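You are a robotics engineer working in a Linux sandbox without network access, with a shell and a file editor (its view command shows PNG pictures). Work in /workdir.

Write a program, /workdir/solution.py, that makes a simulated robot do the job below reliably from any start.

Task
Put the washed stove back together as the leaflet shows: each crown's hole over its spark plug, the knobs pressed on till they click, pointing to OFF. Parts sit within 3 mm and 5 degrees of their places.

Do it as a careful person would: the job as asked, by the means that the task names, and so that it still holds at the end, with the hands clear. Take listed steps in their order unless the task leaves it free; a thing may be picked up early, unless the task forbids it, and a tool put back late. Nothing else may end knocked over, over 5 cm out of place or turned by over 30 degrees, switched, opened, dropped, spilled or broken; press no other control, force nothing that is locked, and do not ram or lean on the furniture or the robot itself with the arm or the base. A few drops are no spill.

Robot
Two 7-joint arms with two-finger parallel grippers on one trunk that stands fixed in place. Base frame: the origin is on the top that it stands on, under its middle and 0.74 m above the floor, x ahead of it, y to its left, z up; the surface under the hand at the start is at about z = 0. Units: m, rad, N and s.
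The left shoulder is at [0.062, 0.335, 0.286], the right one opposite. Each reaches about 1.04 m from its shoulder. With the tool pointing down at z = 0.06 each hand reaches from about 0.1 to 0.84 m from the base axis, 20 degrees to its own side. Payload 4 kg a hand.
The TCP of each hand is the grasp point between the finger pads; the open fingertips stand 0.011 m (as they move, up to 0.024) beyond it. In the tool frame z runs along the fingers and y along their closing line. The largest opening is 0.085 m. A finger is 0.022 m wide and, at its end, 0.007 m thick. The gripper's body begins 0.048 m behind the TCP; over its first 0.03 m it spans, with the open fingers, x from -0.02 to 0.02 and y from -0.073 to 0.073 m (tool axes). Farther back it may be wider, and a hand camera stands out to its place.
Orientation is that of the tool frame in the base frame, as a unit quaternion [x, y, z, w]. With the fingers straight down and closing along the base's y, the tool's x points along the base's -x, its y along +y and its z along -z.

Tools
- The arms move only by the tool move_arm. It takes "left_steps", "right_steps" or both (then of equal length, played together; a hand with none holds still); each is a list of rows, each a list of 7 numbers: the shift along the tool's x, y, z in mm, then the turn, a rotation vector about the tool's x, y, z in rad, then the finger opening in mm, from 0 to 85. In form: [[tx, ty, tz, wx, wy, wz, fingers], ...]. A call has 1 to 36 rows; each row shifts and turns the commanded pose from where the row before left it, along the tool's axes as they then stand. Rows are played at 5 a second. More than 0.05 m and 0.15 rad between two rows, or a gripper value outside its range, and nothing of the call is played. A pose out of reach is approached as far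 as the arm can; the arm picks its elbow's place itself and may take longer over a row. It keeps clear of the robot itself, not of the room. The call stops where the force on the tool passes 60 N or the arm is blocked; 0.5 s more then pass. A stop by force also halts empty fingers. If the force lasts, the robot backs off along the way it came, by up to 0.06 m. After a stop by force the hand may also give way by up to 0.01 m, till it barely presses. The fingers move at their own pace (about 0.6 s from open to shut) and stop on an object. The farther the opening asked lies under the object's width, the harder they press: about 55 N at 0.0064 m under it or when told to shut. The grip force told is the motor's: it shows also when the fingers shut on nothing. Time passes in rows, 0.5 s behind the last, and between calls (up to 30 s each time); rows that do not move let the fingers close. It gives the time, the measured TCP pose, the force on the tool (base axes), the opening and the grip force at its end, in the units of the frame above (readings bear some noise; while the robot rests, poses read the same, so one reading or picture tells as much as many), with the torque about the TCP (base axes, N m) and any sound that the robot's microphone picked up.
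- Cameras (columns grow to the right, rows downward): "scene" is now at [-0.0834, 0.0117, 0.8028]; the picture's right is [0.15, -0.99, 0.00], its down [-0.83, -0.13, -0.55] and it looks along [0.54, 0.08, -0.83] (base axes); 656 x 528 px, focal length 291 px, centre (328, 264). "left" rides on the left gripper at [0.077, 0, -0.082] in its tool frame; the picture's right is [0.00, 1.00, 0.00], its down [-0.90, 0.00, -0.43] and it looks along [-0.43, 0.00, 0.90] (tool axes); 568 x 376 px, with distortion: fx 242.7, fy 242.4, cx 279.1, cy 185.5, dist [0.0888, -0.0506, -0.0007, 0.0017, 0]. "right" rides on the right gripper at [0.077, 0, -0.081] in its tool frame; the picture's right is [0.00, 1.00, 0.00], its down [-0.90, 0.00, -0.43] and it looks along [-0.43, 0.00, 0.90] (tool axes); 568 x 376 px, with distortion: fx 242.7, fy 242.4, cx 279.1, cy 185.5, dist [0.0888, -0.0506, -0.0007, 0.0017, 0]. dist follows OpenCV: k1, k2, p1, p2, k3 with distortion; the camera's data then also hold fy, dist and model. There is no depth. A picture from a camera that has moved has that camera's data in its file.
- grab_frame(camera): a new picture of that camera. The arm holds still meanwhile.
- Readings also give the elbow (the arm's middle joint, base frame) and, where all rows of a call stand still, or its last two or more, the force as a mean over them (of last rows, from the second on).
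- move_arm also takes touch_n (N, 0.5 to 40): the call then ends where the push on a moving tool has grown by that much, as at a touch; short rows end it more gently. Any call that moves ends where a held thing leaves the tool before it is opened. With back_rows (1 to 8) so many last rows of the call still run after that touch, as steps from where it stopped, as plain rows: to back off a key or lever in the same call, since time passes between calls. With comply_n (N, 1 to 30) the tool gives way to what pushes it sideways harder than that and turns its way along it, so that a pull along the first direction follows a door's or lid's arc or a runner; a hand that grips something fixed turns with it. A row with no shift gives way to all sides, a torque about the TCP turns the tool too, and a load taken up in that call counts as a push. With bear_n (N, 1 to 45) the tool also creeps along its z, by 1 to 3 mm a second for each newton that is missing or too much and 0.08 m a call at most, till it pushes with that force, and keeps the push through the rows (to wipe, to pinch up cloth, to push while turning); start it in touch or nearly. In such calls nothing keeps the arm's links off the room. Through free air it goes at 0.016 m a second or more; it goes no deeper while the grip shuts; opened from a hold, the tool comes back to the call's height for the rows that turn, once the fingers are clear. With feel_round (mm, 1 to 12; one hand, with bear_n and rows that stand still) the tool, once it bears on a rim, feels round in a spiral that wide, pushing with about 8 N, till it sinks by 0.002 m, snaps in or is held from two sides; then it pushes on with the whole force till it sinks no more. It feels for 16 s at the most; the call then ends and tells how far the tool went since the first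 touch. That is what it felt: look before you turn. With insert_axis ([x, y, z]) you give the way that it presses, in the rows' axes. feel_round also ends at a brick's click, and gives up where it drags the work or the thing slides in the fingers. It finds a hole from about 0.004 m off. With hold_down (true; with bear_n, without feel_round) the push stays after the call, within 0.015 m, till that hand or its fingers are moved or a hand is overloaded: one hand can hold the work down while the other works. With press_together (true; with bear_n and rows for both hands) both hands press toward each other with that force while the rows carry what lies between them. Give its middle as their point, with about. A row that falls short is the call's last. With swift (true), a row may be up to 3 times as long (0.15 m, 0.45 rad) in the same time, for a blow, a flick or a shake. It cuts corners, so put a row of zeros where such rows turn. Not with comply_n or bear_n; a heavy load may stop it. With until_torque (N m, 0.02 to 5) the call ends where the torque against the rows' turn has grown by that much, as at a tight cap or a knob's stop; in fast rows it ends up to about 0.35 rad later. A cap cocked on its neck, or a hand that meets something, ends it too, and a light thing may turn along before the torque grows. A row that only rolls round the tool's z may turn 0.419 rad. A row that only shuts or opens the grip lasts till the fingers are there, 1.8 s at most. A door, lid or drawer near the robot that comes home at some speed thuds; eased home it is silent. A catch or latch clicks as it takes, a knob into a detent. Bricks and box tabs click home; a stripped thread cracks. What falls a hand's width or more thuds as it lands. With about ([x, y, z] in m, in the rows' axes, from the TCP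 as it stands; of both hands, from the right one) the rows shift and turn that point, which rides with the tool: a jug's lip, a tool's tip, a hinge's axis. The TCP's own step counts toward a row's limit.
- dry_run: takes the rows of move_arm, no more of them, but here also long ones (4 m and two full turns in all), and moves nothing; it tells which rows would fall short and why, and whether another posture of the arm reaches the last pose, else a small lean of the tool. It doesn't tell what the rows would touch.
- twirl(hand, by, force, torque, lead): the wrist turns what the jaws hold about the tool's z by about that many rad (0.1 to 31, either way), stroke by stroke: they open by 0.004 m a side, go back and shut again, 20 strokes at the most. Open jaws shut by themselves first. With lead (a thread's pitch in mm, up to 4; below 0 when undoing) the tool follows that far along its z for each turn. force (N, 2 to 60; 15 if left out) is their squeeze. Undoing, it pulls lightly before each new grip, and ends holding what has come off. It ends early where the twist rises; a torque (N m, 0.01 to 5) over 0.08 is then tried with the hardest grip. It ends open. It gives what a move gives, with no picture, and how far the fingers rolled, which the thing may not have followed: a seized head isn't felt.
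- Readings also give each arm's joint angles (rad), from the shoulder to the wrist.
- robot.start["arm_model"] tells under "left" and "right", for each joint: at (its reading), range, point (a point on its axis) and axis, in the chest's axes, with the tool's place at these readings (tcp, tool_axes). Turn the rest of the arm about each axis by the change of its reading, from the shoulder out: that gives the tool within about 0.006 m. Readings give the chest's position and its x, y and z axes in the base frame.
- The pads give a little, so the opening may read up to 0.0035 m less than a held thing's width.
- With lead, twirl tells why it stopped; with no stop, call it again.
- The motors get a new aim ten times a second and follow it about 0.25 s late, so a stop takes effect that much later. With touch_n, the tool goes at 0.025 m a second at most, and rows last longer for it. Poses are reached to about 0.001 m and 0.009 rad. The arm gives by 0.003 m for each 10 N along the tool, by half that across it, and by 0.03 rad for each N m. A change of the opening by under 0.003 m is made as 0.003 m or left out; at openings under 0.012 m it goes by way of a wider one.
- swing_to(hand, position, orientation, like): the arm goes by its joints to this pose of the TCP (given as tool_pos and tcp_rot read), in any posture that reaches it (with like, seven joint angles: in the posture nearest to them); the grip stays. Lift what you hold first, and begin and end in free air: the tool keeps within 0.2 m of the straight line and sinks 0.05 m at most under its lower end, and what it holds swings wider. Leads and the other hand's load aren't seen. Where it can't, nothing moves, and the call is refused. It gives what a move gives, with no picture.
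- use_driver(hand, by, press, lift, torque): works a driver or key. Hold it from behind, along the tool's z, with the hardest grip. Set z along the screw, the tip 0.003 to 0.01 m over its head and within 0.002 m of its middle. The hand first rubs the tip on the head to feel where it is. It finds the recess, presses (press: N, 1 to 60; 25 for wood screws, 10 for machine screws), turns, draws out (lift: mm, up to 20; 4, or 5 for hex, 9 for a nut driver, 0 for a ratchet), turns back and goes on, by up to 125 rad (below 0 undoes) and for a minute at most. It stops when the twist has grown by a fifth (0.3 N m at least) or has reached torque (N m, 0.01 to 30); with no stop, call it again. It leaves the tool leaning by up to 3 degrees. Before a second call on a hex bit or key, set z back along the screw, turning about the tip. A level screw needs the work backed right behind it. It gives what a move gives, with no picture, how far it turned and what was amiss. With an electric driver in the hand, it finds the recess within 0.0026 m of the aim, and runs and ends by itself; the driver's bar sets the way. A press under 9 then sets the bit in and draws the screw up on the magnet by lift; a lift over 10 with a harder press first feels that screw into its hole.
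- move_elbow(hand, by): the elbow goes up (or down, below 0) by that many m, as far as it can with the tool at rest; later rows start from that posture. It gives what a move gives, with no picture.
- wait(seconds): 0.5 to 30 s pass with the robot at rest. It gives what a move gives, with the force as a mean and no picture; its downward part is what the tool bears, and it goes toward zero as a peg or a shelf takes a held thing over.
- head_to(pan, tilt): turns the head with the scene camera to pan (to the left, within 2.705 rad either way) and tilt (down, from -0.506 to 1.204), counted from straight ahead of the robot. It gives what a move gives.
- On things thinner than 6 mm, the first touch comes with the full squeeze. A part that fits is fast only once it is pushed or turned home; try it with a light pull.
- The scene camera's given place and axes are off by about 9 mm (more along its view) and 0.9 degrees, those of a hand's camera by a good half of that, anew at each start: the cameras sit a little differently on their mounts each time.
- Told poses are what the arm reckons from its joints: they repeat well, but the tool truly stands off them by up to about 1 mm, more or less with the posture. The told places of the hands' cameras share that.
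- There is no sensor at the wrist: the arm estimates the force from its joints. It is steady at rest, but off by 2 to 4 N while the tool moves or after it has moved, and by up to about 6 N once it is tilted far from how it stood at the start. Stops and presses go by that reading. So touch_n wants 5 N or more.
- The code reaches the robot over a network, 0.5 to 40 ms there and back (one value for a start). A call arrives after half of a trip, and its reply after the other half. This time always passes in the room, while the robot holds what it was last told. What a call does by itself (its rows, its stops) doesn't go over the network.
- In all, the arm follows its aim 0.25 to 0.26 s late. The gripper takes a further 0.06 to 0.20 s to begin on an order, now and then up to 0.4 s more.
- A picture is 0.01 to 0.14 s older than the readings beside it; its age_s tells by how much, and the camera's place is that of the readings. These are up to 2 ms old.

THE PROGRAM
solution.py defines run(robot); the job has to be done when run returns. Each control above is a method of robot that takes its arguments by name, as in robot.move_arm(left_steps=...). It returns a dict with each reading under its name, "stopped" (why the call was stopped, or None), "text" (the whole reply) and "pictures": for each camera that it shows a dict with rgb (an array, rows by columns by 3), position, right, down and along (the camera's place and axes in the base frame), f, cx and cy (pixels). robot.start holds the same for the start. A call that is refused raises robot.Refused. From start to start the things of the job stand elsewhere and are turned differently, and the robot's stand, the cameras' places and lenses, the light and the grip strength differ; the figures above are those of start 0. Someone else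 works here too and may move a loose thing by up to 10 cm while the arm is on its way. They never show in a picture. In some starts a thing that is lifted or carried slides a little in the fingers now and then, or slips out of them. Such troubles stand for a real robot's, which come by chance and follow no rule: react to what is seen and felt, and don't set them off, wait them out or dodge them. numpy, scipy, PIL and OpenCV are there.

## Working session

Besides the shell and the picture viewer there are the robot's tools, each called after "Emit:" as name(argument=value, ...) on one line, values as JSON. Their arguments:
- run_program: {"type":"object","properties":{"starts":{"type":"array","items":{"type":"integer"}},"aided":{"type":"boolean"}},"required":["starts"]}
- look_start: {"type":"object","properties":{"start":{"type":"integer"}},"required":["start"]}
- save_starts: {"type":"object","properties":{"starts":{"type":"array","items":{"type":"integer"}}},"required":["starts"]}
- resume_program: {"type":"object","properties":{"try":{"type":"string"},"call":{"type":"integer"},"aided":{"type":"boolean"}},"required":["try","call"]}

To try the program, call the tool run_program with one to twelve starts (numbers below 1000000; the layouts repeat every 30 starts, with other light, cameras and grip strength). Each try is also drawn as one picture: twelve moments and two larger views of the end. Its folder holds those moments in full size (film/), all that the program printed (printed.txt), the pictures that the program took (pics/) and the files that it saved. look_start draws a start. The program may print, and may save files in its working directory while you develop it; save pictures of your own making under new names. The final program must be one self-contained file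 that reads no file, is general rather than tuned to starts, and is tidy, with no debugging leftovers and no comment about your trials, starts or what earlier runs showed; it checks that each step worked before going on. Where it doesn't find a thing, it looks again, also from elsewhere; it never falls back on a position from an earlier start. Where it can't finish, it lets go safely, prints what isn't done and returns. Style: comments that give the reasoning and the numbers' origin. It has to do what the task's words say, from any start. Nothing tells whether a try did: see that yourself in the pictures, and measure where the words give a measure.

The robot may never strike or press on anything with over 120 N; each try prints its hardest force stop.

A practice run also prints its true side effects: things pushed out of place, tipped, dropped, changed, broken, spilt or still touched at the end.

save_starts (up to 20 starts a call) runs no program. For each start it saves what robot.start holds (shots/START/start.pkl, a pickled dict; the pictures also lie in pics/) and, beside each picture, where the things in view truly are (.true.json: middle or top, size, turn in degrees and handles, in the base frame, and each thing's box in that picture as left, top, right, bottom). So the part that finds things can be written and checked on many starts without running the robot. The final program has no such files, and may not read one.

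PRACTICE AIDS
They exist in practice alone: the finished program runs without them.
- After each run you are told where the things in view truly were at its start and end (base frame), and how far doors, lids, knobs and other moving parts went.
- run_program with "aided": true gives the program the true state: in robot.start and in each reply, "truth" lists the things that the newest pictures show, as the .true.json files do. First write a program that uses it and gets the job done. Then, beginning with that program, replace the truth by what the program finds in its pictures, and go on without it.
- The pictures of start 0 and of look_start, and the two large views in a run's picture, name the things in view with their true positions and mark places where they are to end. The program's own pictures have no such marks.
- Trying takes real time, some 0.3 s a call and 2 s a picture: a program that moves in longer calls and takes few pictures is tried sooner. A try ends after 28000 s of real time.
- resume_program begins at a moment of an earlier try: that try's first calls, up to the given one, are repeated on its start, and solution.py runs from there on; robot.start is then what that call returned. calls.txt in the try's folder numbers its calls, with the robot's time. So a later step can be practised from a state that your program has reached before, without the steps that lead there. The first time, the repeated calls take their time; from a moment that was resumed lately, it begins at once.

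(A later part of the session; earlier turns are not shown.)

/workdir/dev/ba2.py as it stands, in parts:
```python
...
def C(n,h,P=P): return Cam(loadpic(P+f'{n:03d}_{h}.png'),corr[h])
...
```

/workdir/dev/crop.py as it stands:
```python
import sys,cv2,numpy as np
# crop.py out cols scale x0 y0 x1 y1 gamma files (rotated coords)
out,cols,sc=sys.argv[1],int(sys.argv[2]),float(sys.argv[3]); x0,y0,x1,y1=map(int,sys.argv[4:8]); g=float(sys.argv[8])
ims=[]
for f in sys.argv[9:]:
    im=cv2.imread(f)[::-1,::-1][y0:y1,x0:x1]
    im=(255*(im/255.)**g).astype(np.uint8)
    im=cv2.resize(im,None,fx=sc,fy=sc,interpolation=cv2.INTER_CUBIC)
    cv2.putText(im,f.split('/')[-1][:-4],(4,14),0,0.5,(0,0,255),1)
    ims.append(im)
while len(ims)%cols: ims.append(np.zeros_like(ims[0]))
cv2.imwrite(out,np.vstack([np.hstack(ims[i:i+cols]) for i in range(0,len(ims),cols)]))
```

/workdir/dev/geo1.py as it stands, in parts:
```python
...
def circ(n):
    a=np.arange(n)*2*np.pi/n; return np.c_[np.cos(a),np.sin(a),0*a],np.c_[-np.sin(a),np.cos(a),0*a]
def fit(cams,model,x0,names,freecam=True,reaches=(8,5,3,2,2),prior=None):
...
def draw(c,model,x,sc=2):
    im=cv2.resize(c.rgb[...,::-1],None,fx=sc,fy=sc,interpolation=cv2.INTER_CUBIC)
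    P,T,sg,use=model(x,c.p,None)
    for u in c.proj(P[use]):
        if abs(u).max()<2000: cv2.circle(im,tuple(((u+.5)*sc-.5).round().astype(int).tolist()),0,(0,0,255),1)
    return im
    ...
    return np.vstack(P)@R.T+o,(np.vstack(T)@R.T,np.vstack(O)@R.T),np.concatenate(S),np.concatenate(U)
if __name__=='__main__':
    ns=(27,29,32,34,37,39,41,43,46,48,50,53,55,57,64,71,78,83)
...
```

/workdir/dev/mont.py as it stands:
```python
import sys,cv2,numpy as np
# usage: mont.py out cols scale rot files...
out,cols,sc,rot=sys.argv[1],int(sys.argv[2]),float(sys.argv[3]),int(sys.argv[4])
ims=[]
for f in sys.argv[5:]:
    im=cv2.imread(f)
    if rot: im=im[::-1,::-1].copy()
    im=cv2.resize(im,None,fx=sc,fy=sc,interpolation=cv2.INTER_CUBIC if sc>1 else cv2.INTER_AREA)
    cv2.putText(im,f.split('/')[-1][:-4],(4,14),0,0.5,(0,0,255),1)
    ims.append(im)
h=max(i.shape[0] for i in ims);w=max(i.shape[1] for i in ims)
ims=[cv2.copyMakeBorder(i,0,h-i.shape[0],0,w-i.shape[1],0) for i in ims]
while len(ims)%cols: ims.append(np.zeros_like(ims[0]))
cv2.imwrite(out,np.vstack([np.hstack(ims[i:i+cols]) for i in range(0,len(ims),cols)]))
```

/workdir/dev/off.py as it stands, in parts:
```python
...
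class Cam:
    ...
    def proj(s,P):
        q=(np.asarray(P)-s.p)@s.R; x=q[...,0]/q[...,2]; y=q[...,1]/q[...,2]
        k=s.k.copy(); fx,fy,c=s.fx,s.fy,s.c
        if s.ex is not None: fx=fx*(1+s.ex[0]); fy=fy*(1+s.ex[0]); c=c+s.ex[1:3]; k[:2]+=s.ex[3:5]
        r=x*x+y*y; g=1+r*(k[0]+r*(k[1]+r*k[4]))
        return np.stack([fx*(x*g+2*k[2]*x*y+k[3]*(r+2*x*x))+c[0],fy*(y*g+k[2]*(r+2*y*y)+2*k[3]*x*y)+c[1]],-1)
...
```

View /workdir/m.png

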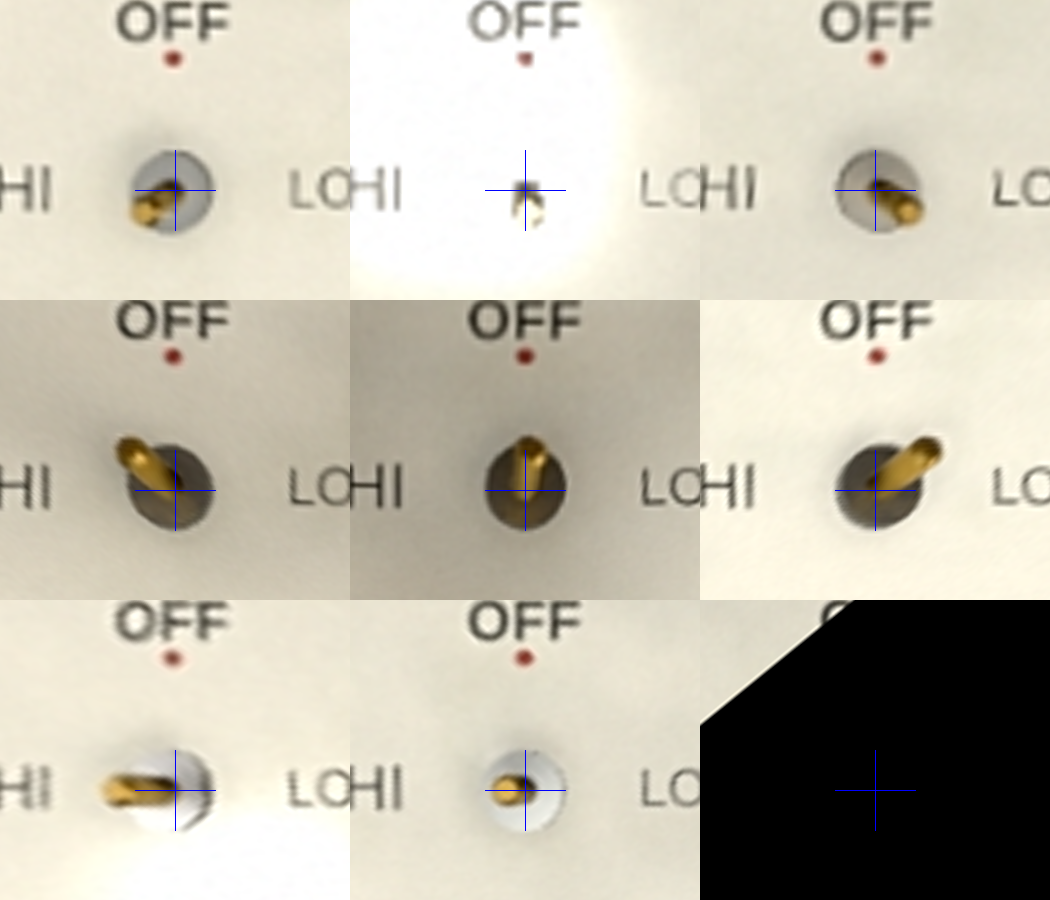

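View /workdir/m2.png

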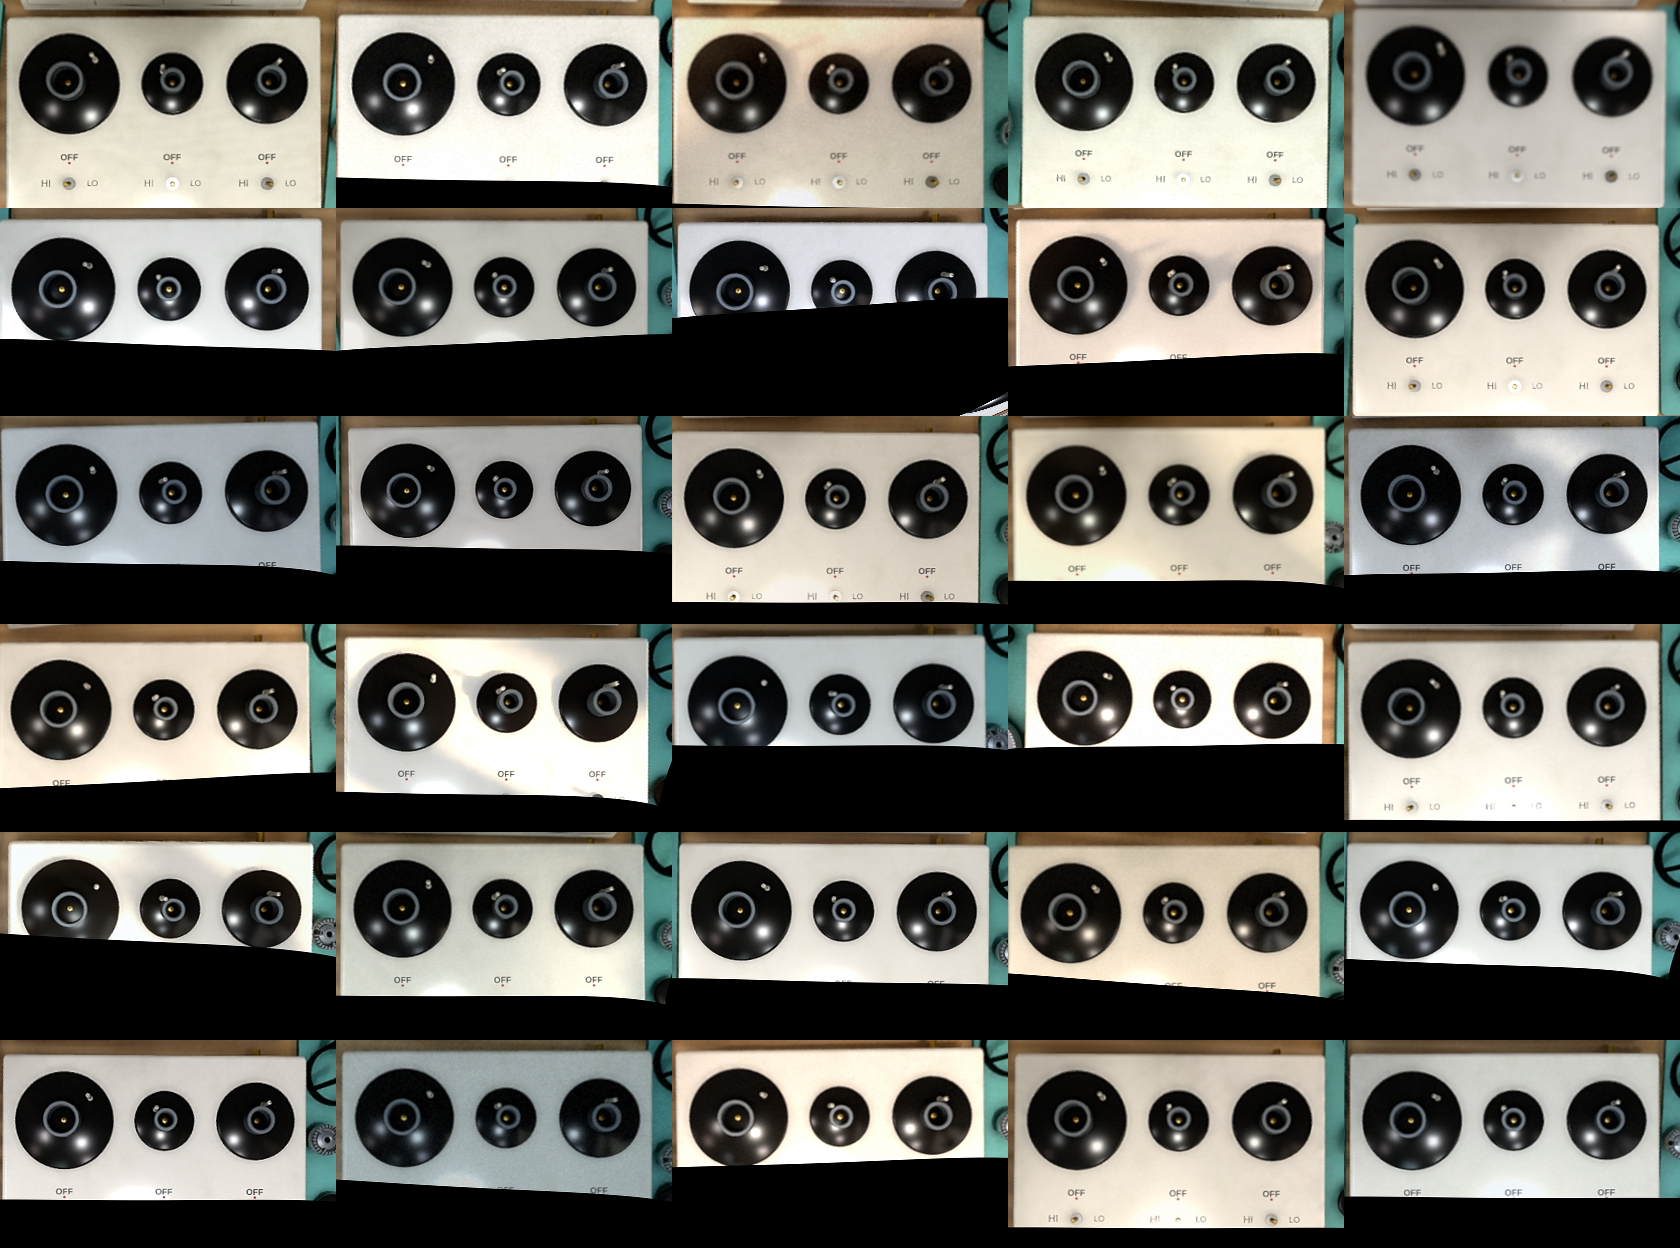

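```bash
cd /workdir; cat > dev/geo3.py <<'E'
import sys; sys.path.insert(0,'dev')
from geo1 import *
P4='runs/004_start0/pics/'
V={'S':([C(112,'right'),C(116,'right'),C(120,'right'),C(124,'right'),C(44,'right',P4),C(47,'right',P4),C(128,'right')],[0.342,-0.175],0.030,0.0235,62),
   'M':([C(120,'right'),C(124,'right'),C(112,'right'),C(44,'right',P4),C(47,'right',P4),C(49,'right',P4)],[0.333,-0.296],0.032,0.0275,-97),
   'L':([C(182,'left'),C(185,'left'),C(189,'left'),C(35,'left',P4),C(37,'left',P4),C(194,'left')],[0.333,0.411],0.034,0.05,-19)}
def polar(c,o,z,r0,r1,yaw,res=0.0001,n=1800):
    a=np.radians(yaw)+np.arange(n)*2*np.pi/n-np.pi/2; r=np.arange(r1,r0,-res)
    X=np.stack([o[0]+r[:,None]*np.cos(a),o[1]+r[:,None]*np.sin(a),np.full((len(r),n),z)],-1)
    uv=c.proj(X).astype(np.float32); return cv2.remap(c.rgb[...,::-1].copy(),uv[...,0],uv[...,1],cv2.INTER_CUBIC)
if __name__=='__main__':
  ims=[]
  for k,(cams,o,z,r,yaw) in V.items():
    c=cams[0]
    c.g=c.rgb[...,0].astype(np.float32)-c.rgb[...,1]
    def model(x,cp,_):
        e,t=circ(90); return np.array([x[0],x[1],z])+x[2]*e,(t,e),-np.ones(90),np.ones(90,bool)
    x,_=fit([c],model,[*o,r],['x','y','r'],False,(8,5,3,2)); del c.g
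    im=polar(c,x[:2],z,r-0.02,r+0.002,yaw)
    for rr in np.arange(np.ceil((r-0.02)*1000),r*1000+2,2): cv2.putText(im,str(int(rr)),(0,int((r*1000+2-rr)*10)+4),0,0.4,(0,0,255))
    for a in range(-90,270,10): cv2.putText(im,'|'+str(a),(int((a+90)*5)-2,10),0,0.35,(0,0,255))
    ims.append(im)
    # height of teeth by correlation
    for r0,r1 in ((r-0.004,r-0.001),)+(((0.008,0.012),) if k=='L' else ()):
      best=[]
      for zz in np.arange(z-0.008,z+0.016,0.001):
        oo=c.p+(np.array([*x[:2],z])-c.p)*(zz-c.p[2])/(z-c.p[2]); s=(zz-c.p[2])/(z-c.p[2])
        A=polar(c,oo,zz,r0*s,r0*s+0.003,yaw,0.0005,720)[:6,:,0].mean(0); A-=cv2.blur(A[None],(41,1))[0]
        sc=[]
        for d in cams[1:]:
            B=polar(d,oo,zz,r0*s,r0*s+0.003,yaw,0.0005,720)[:6,:,0].mean(0); B-=cv2.blur(B[None],(41,1))[0]; sc.append(np.corrcoef(A,B)[0,1])
        best.append((round(zz,3),np.nanmean(sc).round(2)))
      print(k,sorted(best,key=lambda t:-t[1])[:3])
  cv2.imwrite('m.png',np.vstack(ims))
E
python3 dev/geo3.py
```

```text
mad px 0.263 x=342.42(0.05) y=-174.73(0.06) r=22.66(0.04)
S [(np.float64(0.029), np.float64(0.57)), (np.float64(0.03), np.float64(0.53)), (np.float64(0.028), np.float64(0.36))]
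mad px 0.156 x=333.76(0.04) y=-295.93(0.04) r=26.04(0.03)
M [(np.float64(0.031), np.float64(0.58)), (np.float64(0.032), np.float64(0.54)), (np.float64(0.03), np.float64(0.39))]
mad px 0.155 x=332.31(0.07) y=410.22(0.04) r=46.60(0.04)
L [(np.float64(0.031), np.float64(0.18)), (np.float64(0.032), np.float64(0.17)), (np.float64(0.03), np.float64(0.14))]
L [(np.float64(0.046), np.float64(0.35)), (np.float64(0.045), np.float64(0.26)), (np.float64(0.047), np.float64(0.24))]
numpy/lib/_function_base_impl.py:3065: RuntimeWarning: invalid value encountered in divide
  c /= stddev[:, None]
numpy/lib/_function_base_impl.py:3066: RuntimeWarning: invalid value encountered in divide
  c /= stddev[None, :]
```

View /workdir/m.png

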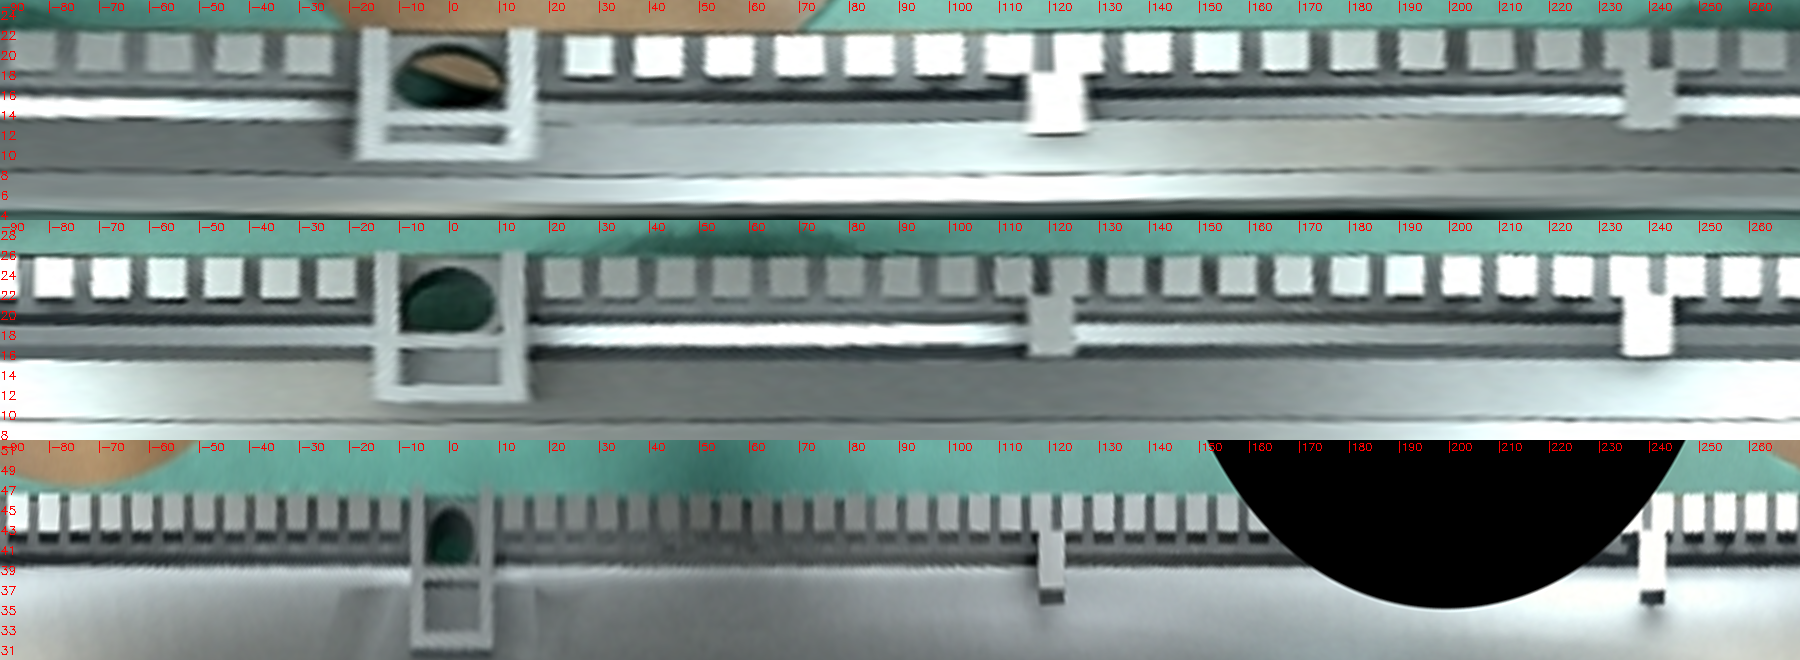

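```bash
cd /workdir; cat > dev/geo4.py <<'E'
import sys; sys.path.insert(0,'dev')
from geo3 import *
def sector(a0,a1,r0,r1,z,sides='oilr',n=2):
    P=[];T=[];O=[]
    def e(a): return np.array([np.cos(a),np.sin(a),0]),np.array([-np.sin(a),np.cos(a),0])
    for s in sides:
        for f in (np.arange(n)+1)/(n+1):
            if s in 'oi': u,t=e(a0+f*(a1-a0)); P.append(u*(r1 if s=='o' else r0)+[0,0,z]);T.append(t);O.append(u if s=='o' else -u)
            else: u,t=e(a1 if s=='l' else a0); P.append(u*(r0+f*(r1-r0))+[0,0,z]);T.append(u);O.append(t if s=='l' else -t)
    return np.array(P),np.array(T),np.array(O)
out=[]
for k,N,z,ro,o in (('S',26,0.029,0.023,[0.3424,-0.1747]),('M',32,0.031,0.0263,[0.3338,-0.296]),('L',60,0.031,0.0478,[0.3323,0.4102])):
    cams,_,_,_,yaw=V[k]
    def model(x,cp,_):
        X,Y,Z,yw,r1,r0,gap,lr,lw,fa,fw,fr,fz=x[:13]
        S=[]; p=2*np.pi/N; h=p/2-gap/r1/2
        for i in range(2,N-1): S.append(sector(i*p-h,i*p+h,r0,r1,0,'olr' if min(abs(i*p-2.094),abs(i*p-4.189))<p else 'oilr'))
        for a in (2.094,4.189): S.append(sector(a-lw/r1,a+lw/r1,lr,r0,0,'ilr'))
        for s in (1,-1): S.append(sector(s*fa/r1-fw/r1,s*fa/r1+fw/r1,r1-0.009,r1,fz,'lr',4))
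        S.append(sector(-fa/r1,fa/r1,fr,r1,fz,'i',4))
        if k=='L':
            for i in range(16): S.append(sector(i*np.pi/8-x[16]/x[14],i*np.pi/8+x[16]/x[14],x[15],x[14],x[13],'oilr',1))
        R=Rot.from_rotvec([0,0,yw]).as_matrix(); P,T,O=[np.vstack([s[i] for s in S])@R.T for i in range(3)]
        return P+[X,Y,Z],(T,O),-np.ones(len(P)),np.ones(len(P),bool)
    x0=[*o,z,np.radians(yaw),ro,ro-0.004,0.0016,ro-0.010,0.002,0.0058,0.0009,ro-0.014,0]+([0.015,0.0125,0.008,0.0018] if k=='L' else [])
    x,d=fit(cams,model,x0,'x y z yaw r1 r0 gap lr lw fa fw fr fz zt rt1 rt0 th'.split(),True,(2,2,1.5,1.5,1.5))
    for c in cams[:3]:
        u=(c.proj(np.array([*x[:2],z]))*4).astype(int); im=draw(c,model,x,4); im=cv2.copyMakeBorder(im,300,300,300,300,0); out.append(im[u[1]+20:u[1]+580,u[0]+20:u[0]+580])
cv2.imwrite('m.png',np.vstack([np.hstack(out[i:i+3]) for i in (0,3,6)]))
E
sed -i 's/round().astype(int).tolist()),0,/round().astype(int).tolist()),1 if sc>3 else 0,/' dev/geo1.py; python3 dev/geo4.py
```

```text
mad px 0.083 x=342.10(0.50) y=-175.07(0.63) z=29.71(0.96) yaw=1084.29(1.31) r1=22.16(0.16) r0=18.23(0.13) gap=1.67(0.03) lr=12.33(0.11) lw=2.13(0.06) fa=5.62(0.06) fw=1.07(0.04) fr=9.68(0.11) fz=-0.05(0.11)
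mad px 0.092 x=333.74(0.46) y=-295.74(0.44) z=31.52(0.79) yaw=-1696.21(1.37) r1=25.91(0.14) r0=21.99(0.12) gap=1.59(0.03) lr=16.05(0.11) lw=2.14(0.06) fa=5.69(0.05) fw=1.09(0.04) fr=11.54(0.09) fz=0.04(0.10)
mad px 0.182 x=333.20(0.55) y=410.42(0.59) z=29.89(1.00) yaw=-326.65(1.52) r1=48.77(0.32) r0=44.82(0.30) gap=1.57(0.06) lr=38.68(0.27) lw=2.25(0.07) fa=5.93(0.07) fw=1.18(0.05) fr=32.05(0.28) fz=0.80(0.25) zt=14.47(0.19) rt1=12.60(0.09) rt0=7.54(0.07) th=1.97(0.08)Traceback (most recent call last):
  File "/workdir/dev/geo4.py", line 29, in <module>
    cv2.imwrite('m.png',np.vstack([np.hstack(out[i:i+3]) for i in (0,3,6)]))
                        ~~~~~~~~~^^^^^^^^^^^^^^^^^^^^^^^^^^^^^^^^^^^^^^^^^^
    return _nx.concatenate(arrs, 0, dtype=dtype, casting=casting)
           ~~~~~~~~~~~~~~~^^^^^^^^^^^^^^^^^^^^^^^^^^^^^^^^^^^^^^^
ValueError: all the input array dimensions except for the concatenation axis must match exactly, but along dimension 1, the array at index 0 has size 1680 and the array at index 1 has size 1120
```

View /workdir/m.png

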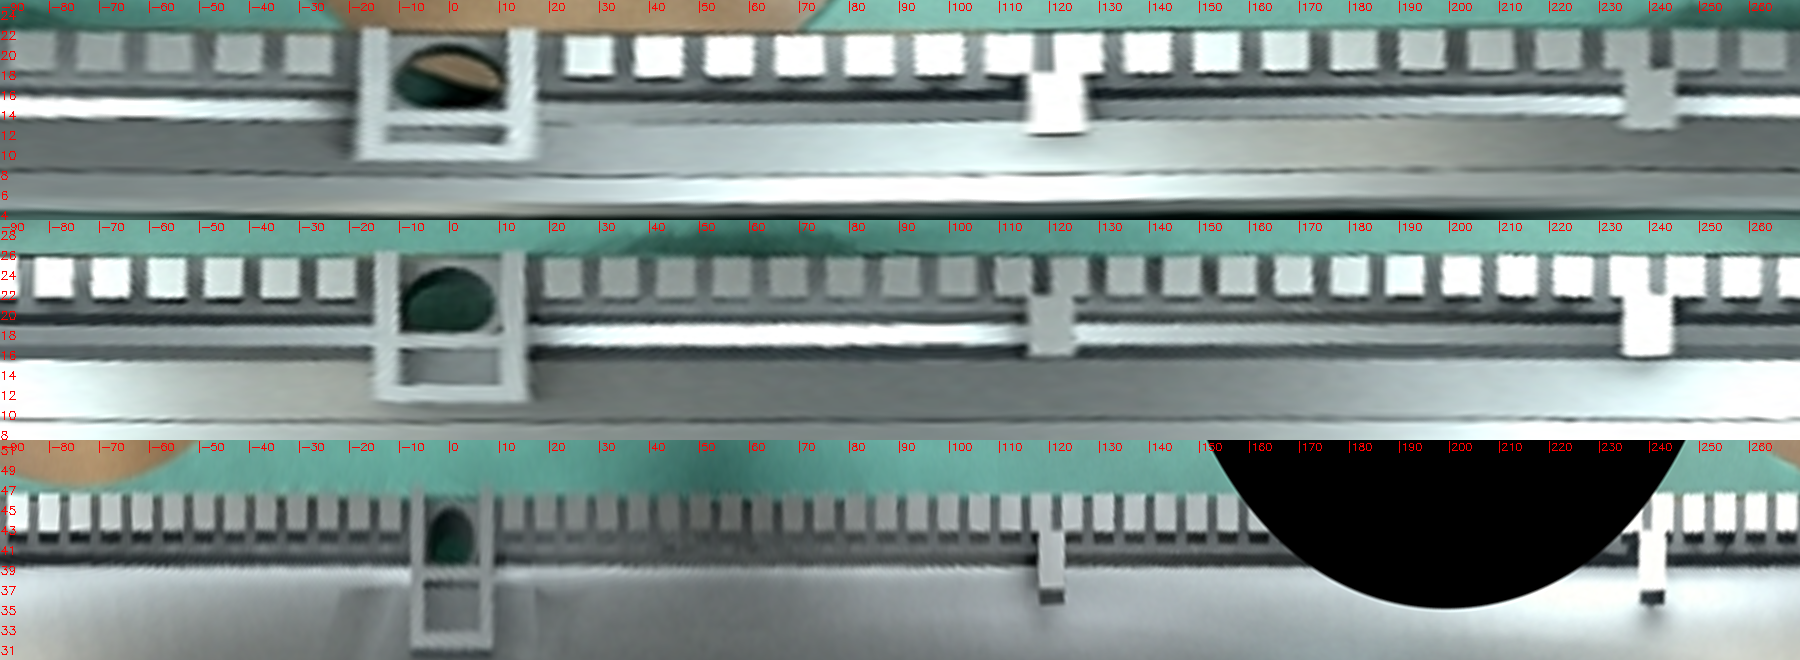

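```bash
cd /workdir
cat > dev/p1.py <<'E'
import numpy as np, cv2, pickle
from scipy.spatial.transform import Rotation as Rot
DOWN=np.array([[-1.,0,0],[0,1,0],[0,0,-1]])
def rot(v): return Rot.from_rotvec(v).as_matrix()
def Rz(a): return rot([0,0,a])
def log(R): return Rot.from_matrix(R).as_rotvec()
def wrap(a,p=2*np.pi): return (a+p/2)%p-p/2
def tip(w): return 0.011+0.056*(np.sqrt(1-((w/2-0.0055)/0.056)**2)-0.751)
class Arm:
    def __init__(s,robot,h):
        s.r=robot; s.h=h; s.side=1 if h=='left' else -1; s.last=robot.start; s.g=85; s.yaw=0.; s.sync()
    def read(s): return np.array(s.last[s.h+'_tool_pos']),Rot.from_quat(s.last[s.h+'_tcp_rot']).as_matrix()
    def sync(s):
        s.p,R=s.read(); M=R@DOWN.T; ax=np.cross([0,0,1],M[:,2]); s.lean=ax/max(np.linalg.norm(ax),1e-9)*np.arccos(min(1,M[2,2]))
        Y=rot(-s.lean)@M; s.yaw+=wrap(np.arctan2(Y[1,0],Y[0,0])-s.yaw)
    def go(s,p,yaw=None,lean=None,step=0.04,turn=0.14,g=None,still=0,say='',**k):
        p=np.array(p,float); yaw=s.yaw if yaw is None else yaw; lean=s.lean if lean is None else np.array(lean,float)
        if g is not None: s.g=g
        n=max(1,int(np.ceil(max(np.linalg.norm(p-s.p)/step,(abs(yaw-s.yaw)+np.linalg.norm(lean-s.lean))/turn))))
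        rows=[]; pc=s.p; Rc=rot(s.lean)@Rz(s.yaw)@DOWN
        for i in range(1,n+1):
            f=i/n; q=s.p+f*(p-s.p); R=rot(s.lean+f*(lean-s.lean))@Rz(s.yaw+f*(yaw-s.yaw))@DOWN
            rows.append([*map(float,Rc.T@(q-pc)*1000),*map(float,log(Rc.T@R)),s.g]); pc,Rc=q,R
        rows+=[[0]*6+[s.g]]*still
        s.p,s.yaw,s.lean=p,yaw,lean
        for i in range(0,len(rows),36):
            s.last=s.r.move_arm(**{s.h+'_steps':rows[i:i+36]},**k)
            if s.last['stopped']: break
        q,Q=s.read(); e=q-p; ea=log(Q@Rc.T); L=s.last
        extra=[l for l in L['text'].split('\n') if not l.startswith(('t:','left_','right_','chest','head','left joints','right joints'))]
        print(f"{say:10s}{s.h[0]} t{L['t']} at",(q*1000).round(1),'yaw',round(np.degrees(yaw)),'err',(e*1000).round(1),np.degrees(ea).round(1),'F',L[s.h+'_contact_force'],'w',L[s.h+'_gripper_width'],'q',np.round(L[s.h+'_joint angles'],1).tolist(),extra or '')
        if L['stopped'] or np.linalg.norm(e)>0.004 or np.linalg.norm(ea)>0.03: s.sync()
    def up(s,dz,**k): s.go(s.p+[0,0,dz],**k)
    def pic(s): return s.r.grab_frame(camera=s.h)
    def near(s,yaw,period,centre=None):
        c=s.side*np.pi if centre is None else centre
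        return c+wrap(yaw-c,period)
E
cat > dev/e3.py <<'E'
def run(robot):
    A={h:Arm(robot,h) for h in ('left','right')}
    T={}
    for t in robot.start['truth']: T.setdefault(t['name'],[]).append(t)
    st=T['table stove'][0]; sy=np.radians(st['yaw']+90); RS=Rz(sy); O=np.array([*st['centre'][:2],0.0645])+RS@[0.0311,-0.0127,0]
    B={'L':0.132,'S':0,'M':-0.121}
    def park(a): a.go([0.36,a.side*0.36,0.25],a.side*np.pi,[0,0,0],g=85)
    def job(a,name,grip,gy,w,wopen,dest,dy,sink=0.004,clear=0.018,press=None):
        """grip: fingertip point; dest: fingertip point when seated"""
        print('=====',name)
        tz=np.array([0,0,tip(w)]); g=grip+tz; d=dest+tz
        a.go([*g[:2],0.19],gy,[0,0,0],g=wopen); a.go(g+[0,0,0.04],still=1); a.pic()
        a.go(g,step=0.01,touch_n=8,say='down'); a.go(a.p,g=0,still=2,say='shut'); a.pic()
        a.up(0.03,step=0.01,still=1,say='lift'); a.pic(); a.go([*g[:2],0.19]); a.go([*d[:2],0.19],dy,still=1); a.pic()
        a.go(d+[0,0,0.045],still=1,say='hover'); a.pic(); a.go(d+[0,0,clear],step=0.01,still=1); a.pic()
        a.go(d-[0,0,sink],step=0.0015,touch_n=8,say='set'); print('   above seat',round((a.read()[0]-d)[2]*1000,1)); a.pic()
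        if press:
            a.go(a.p,still=10,bear_n=press,say='press'); print('   above seat',round((a.read()[0]-d)[2]*1000,1)); a.sync(); a.pic()
        a.go(a.p,g=wopen,still=1,say='open'); a.up(0.05,step=0.02,still=1); a.pic(); a.go([*a.p[:2],0.19],still=1); r=a.pic()
        for t in r['truth']:
            if t['name']==name: print('   TRUTH',((np.array(t['centre'])-O)@RS*1000).round(1),t['yaw']-np.degrees(sy),t['tilt'],t['foot_top_z'])
    def at(k,z,x=0): return O+RS@[x,B[k],z]
    def c(t,z): return np.array([*t['centre'][:2],t['foot_top_z'][0]+z])
    L,R=A['left'],A['right']; park(R)
    t=T['large stove crown'][0]; d=wrap(sy+np.radians(-50-t['yaw'])); y=np.pi-d/2
    job(L,t['name'],c(t,0.028),y,0.027,45,at('L',0.007+0.028),y+d); park(L)
    for k,n,pl,w in (('S','small',40,0.047),('M','medium',-20,0.055)):
        t=T[n+' stove crown'][0]; d=wrap(sy+np.radians(pl-t['yaw'])); y=-np.pi-d/2
        job(R,t['name'],c(t,0.008),y,w,w*1000+14,at(k,0.007+0.008),y+d)
    park(R)
    t=T['stove ring'][0]; e=np.array([0,-0.043,0])
    job(L,t['name'],c(t,0.0)+e,np.pi,0.02,30,at('L',0.028)+e,np.pi,0.008)
    t=T['centre stove cap'][0]; job(L,t['name'],c(t,-0.002),np.pi,0.033,47,at('L',0.042),np.pi,0.008); park(L)
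    for k,n,z,w in (('S','small',0.026,0.054),('M','medium',0.028,0.06)):
        t=T[n+' stove cap'][0]; job(R,t['name'],c(t,-0.002),-np.pi,w,w*1000+14,at(k,z),-np.pi,0.008)
    for a,k,n,r in ((R,'S','small',0.034),(R,'M','medium',0.04),(L,'L','large',0.048)):
        if a is L: park(R)
        t=T[n+' trivet'][0]; y=a.near(np.radians(t['yaw']+45),np.pi/2); y2=y+wrap(sy+np.pi/4-y,np.pi/2)
        job(a,t['name'],np.array([*t['centre'][:2],t['centre'][2]+0.029-0.016])-Rz(y)@[r,0,0],y,0.007,30,at(k,0.042)-Rz(y2)@[r,0,0],y2,0.006,0.012)
    ks=sorted(T['stove knob'],key=lambda t:-t['centre'][1])
    for a,k,t in zip((L,R,R),'LSM',ks):
        if k=='S': park(L)
        y=a.near(np.radians(t['yaw']+90),np.pi); d=wrap(sy-np.radians(t['yaw']+90))
        job(a,t['name'],c(t,0.010),y,0.012,30,at(k,0.012,-0.128),y+d,0.002,0.02,30)
    park(R)
E
cat dev/p1.py dev/e3.py > solution.py
```

```text
(no output)
```

Emit:
run_program(starts=[0], aided=true)

```text
start 0: the program ran to its end; ended at 330 s after 299 calls; force stops 0; side effects: none; picture: runs/006_start0/film.png
truly, at the start (base frame, m): table stove middle [0.365, 0.093, 0.045], turned -89.0 degrees; stove ring middle [0.288, 0.547, 0.019], turned -94.0 degrees; large stove crown middle [0.333, 0.411, 0.027], turned -19.0 degrees; centre stove cap middle [0.512, 0.38, 0.018], turned -94.0 degrees; large trivet middle [0.512, 0.583, 0.035], turned -42.0 degrees; small stove crown middle [0.342, -0.175, 0.019], turned 62.0 degrees; small stove cap middle [0.267, -0.195, 0.018], turned -94.0 degrees; small trivet middle [0.476, -0.219, 0.037], turned -109.0 degrees; medium stove crown middle [0.333, -0.296, 0.02], turned -97.0 degrees; medium stove cap middle [0.261, -0.285, 0.018], turned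 -94.0 degrees; medium trivet middle [0.464, -0.348, 0.037], turned -74.0 degrees; stove knob middle [0.159, 0.37, 0.014], turned 164.0 degrees; stove knob middle [0.343, -0.404, 0.022], turned -67.0 degrees; stove knob middle [0.257, -0.398, 0.022], turned -178.0 degrees; stove leaflet middle [0.625, 0.098, 0.133], turned -89.0 degrees; teal trivet board middle [0.371, -0.282, 0.009], turned -94.0 degrees
truly, at the end (base frame, m): table stove middle [0.364, 0.093, 0.045], turned -89.0 degrees; stove ring middle [0.357, 0.461, 0.012], turned -106.0 degrees; large stove crown middle [0.395, 0.214, 0.092], turned -50.0 degrees; centre stove cap middle [0.394, 0.214, 0.112], turned -94.0 degrees; large trivet middle [0.394, 0.213, 0.095], turned 1.0 degrees; small stove crown middle [0.396, 0.081, 0.084], turned 40.0 degrees; small stove cap middle [0.396, 0.08, 0.096], turned -94.0 degrees; small trivet middle [0.396, 0.082, 0.095], turned -89.0 degrees; medium stove crown middle [0.374, -0.235, 0.02], turned -99.0 degrees; medium stove cap middle [0.261, -0.285, 0.018], turned -94.0 degrees; medium trivet middle [0.399, -0.04, 0.095], turned -89.0 degrees; stove knob middle [0.159, 0.37, 0.014], turned 164.0 degrees; stove knob middle [0.27, -0.041, 0.082], turned -89.0 degrees; stove knob middle [0.257, -0.398, 0.022], turned -178.0 degrees; teal trivet board middle [0.371, -0.282, 0.009], turned -94.0 degrees; teal burner board middle [0.383, 0.474, 0.009], turned -94.0 degrees
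 F [1.5, 0.6, 2.5] w 0.0299 q [-1.1, 1.4, -1.8, 2.3, 1.3, 1.6, -0.8] 
down      r t306.7 at [ 342.9 -404.    42.1] yaw -157 err [-0.1  0.  -0.8] [0.  0.  0.1] F [1.2, 0.5, 2.3] w 0.0299 q [-1.1, 1.4, -1.7, 2.3, 1.4, 1.6, -0.8] 
shut      r t308.2 at [ 342.9 -403.9   42. ] yaw -157 err [-0.1  0.1 -0.9] [0.  0.  0.1] F [1.3, 0.4, 2.3] w 0.0129 q [-1.1, 1.4, -1.7, 2.3, 1.4, 1.6, -0.8] 
lift      r t309.8 at [ 343.  -404.    72.2] yaw -157 err [ 0.   0.  -0.7] [0.  0.  0.1] F [1.3, 0.3, 0.0] w 0.0129 q [-1.1, 1.4, -1.8, 2.3, 1.3, 1.6, -0.8] 
          r t310.9 at [ 342.4 -403.9  189.6] yaw -157 err [-0.6  0.1 -0.4] [0.  0.  0.1] F [-0.2, 0.1, -0.8] w 0.0129 q [-1.1, 1.2, -2.0, 2.1, 1.0, 1.7, -0.7] 
          r t313.7 at [270.4 -41.6 189.4] yaw -179 err [-0.   0.8 -0.6] [-0.1 -0.3  0.1] F [-0.1, -1.1, 0.5] w 0.0129 q [0.0, 0.8, -1.5, 1.9, 0.8, 1.2, -1.8] 
hover     r t314.9 at [270.8 -42.3 146. ] yaw -179 err [ 0.4  0.1 -0.4] [-0.1 -0.3  0.1] F [1.0, 0.7, 1.0] w 0.0129 q [0.1, 0.8, -1.4, 2.0, 0.9, 1.1, -1.9] 
          r t316.2 at [271.1 -42.2 121.1] yaw -179 err [ 0.7  0.2 -0.3] [-0.1 -0.3  0.1] F [1.1, 1.0, 2.2] w 0.0129 q [0.1, 0.8, -1.3, 2.0, 1.0, 1.1, -1.9] 
set       r t319.9 at [270.4 -41.8 103.3] yaw -179 err [-0.   0.6  3.9] [0. 0. 0.] F [-0.8, 1.2, 2.7] w 0.0129 q [0.1, 0.9, -1.3, 2.1, 1.0, 1.1, -1.9] ["stopped in row 15 (right hand): the force on the tool changed by as much as was asked; the commanded pose now lies on the row's line, as far along as the tool got"]
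   above seat 1.9
press     r t322.7 at [269.9 -41.4 102.2] yaw -179 err [-0.5  0.4 -1.1] [-0.1 -0.   0.1] F [-4.0, -3.2, 30.2] w 0.0129 q [0.1, 0.9, -1.3, 2.1, 1.0, 1.1, -1.9] ['heard: snap']
   above seat 0.8
open      r t324.2 at [269.9 -41.5 102.2] yaw -179 err [ 0.  -0.1  0. ] [ 0.  -0.  -0.1] F [0.7, 0.7, 1.5] w 0.0299 q [0.1, 0.9, -1.3, 2.1, 1.0, 1.0, -1.9] 
          r t325.6 at [270.7 -41.9 141.4] yaw -179 err [  0.8  -0.5 -10.8] [ 0.  -0.  -0.1] F [0.0, 1.3, 0.1] w 0.0299 q [0.1, 0.8, -1.4, 2.0, 0.9, 1.1, -1.8] 
          r t326.8 at [270.5 -42.8 189.5] yaw -179 err [-0.2 -0.9 -0.5] [0. 0. 0.] F [1.3, 0.5, 0.5] w 0.0299 q [0.0, 0.7, -1.5, 1.9, 0.8, 1.2, -1.8] 
   TRUTH [-232.2  293.3  -50.5] 163.0 0 [0.0, 0.027]
   TRUTH [-128.4 -119.6   17.5] -90.0 0 [0.068, 0.095]
   TRUTH [-147.7 -476.3  -42.5] -179.0 0 [0.008, 0.035]
          r t329.9 at [ 359.8 -359.7  248.5] yaw -180 err [-0.2  0.3 -1.5] [ 0.1  0.1 -0.1] F [-0.4, 0.4, 0.5] w 0.0853 q [-1.1, 1.0, -2.0, 2.0, 0.9, 1.6, -1.1]
```

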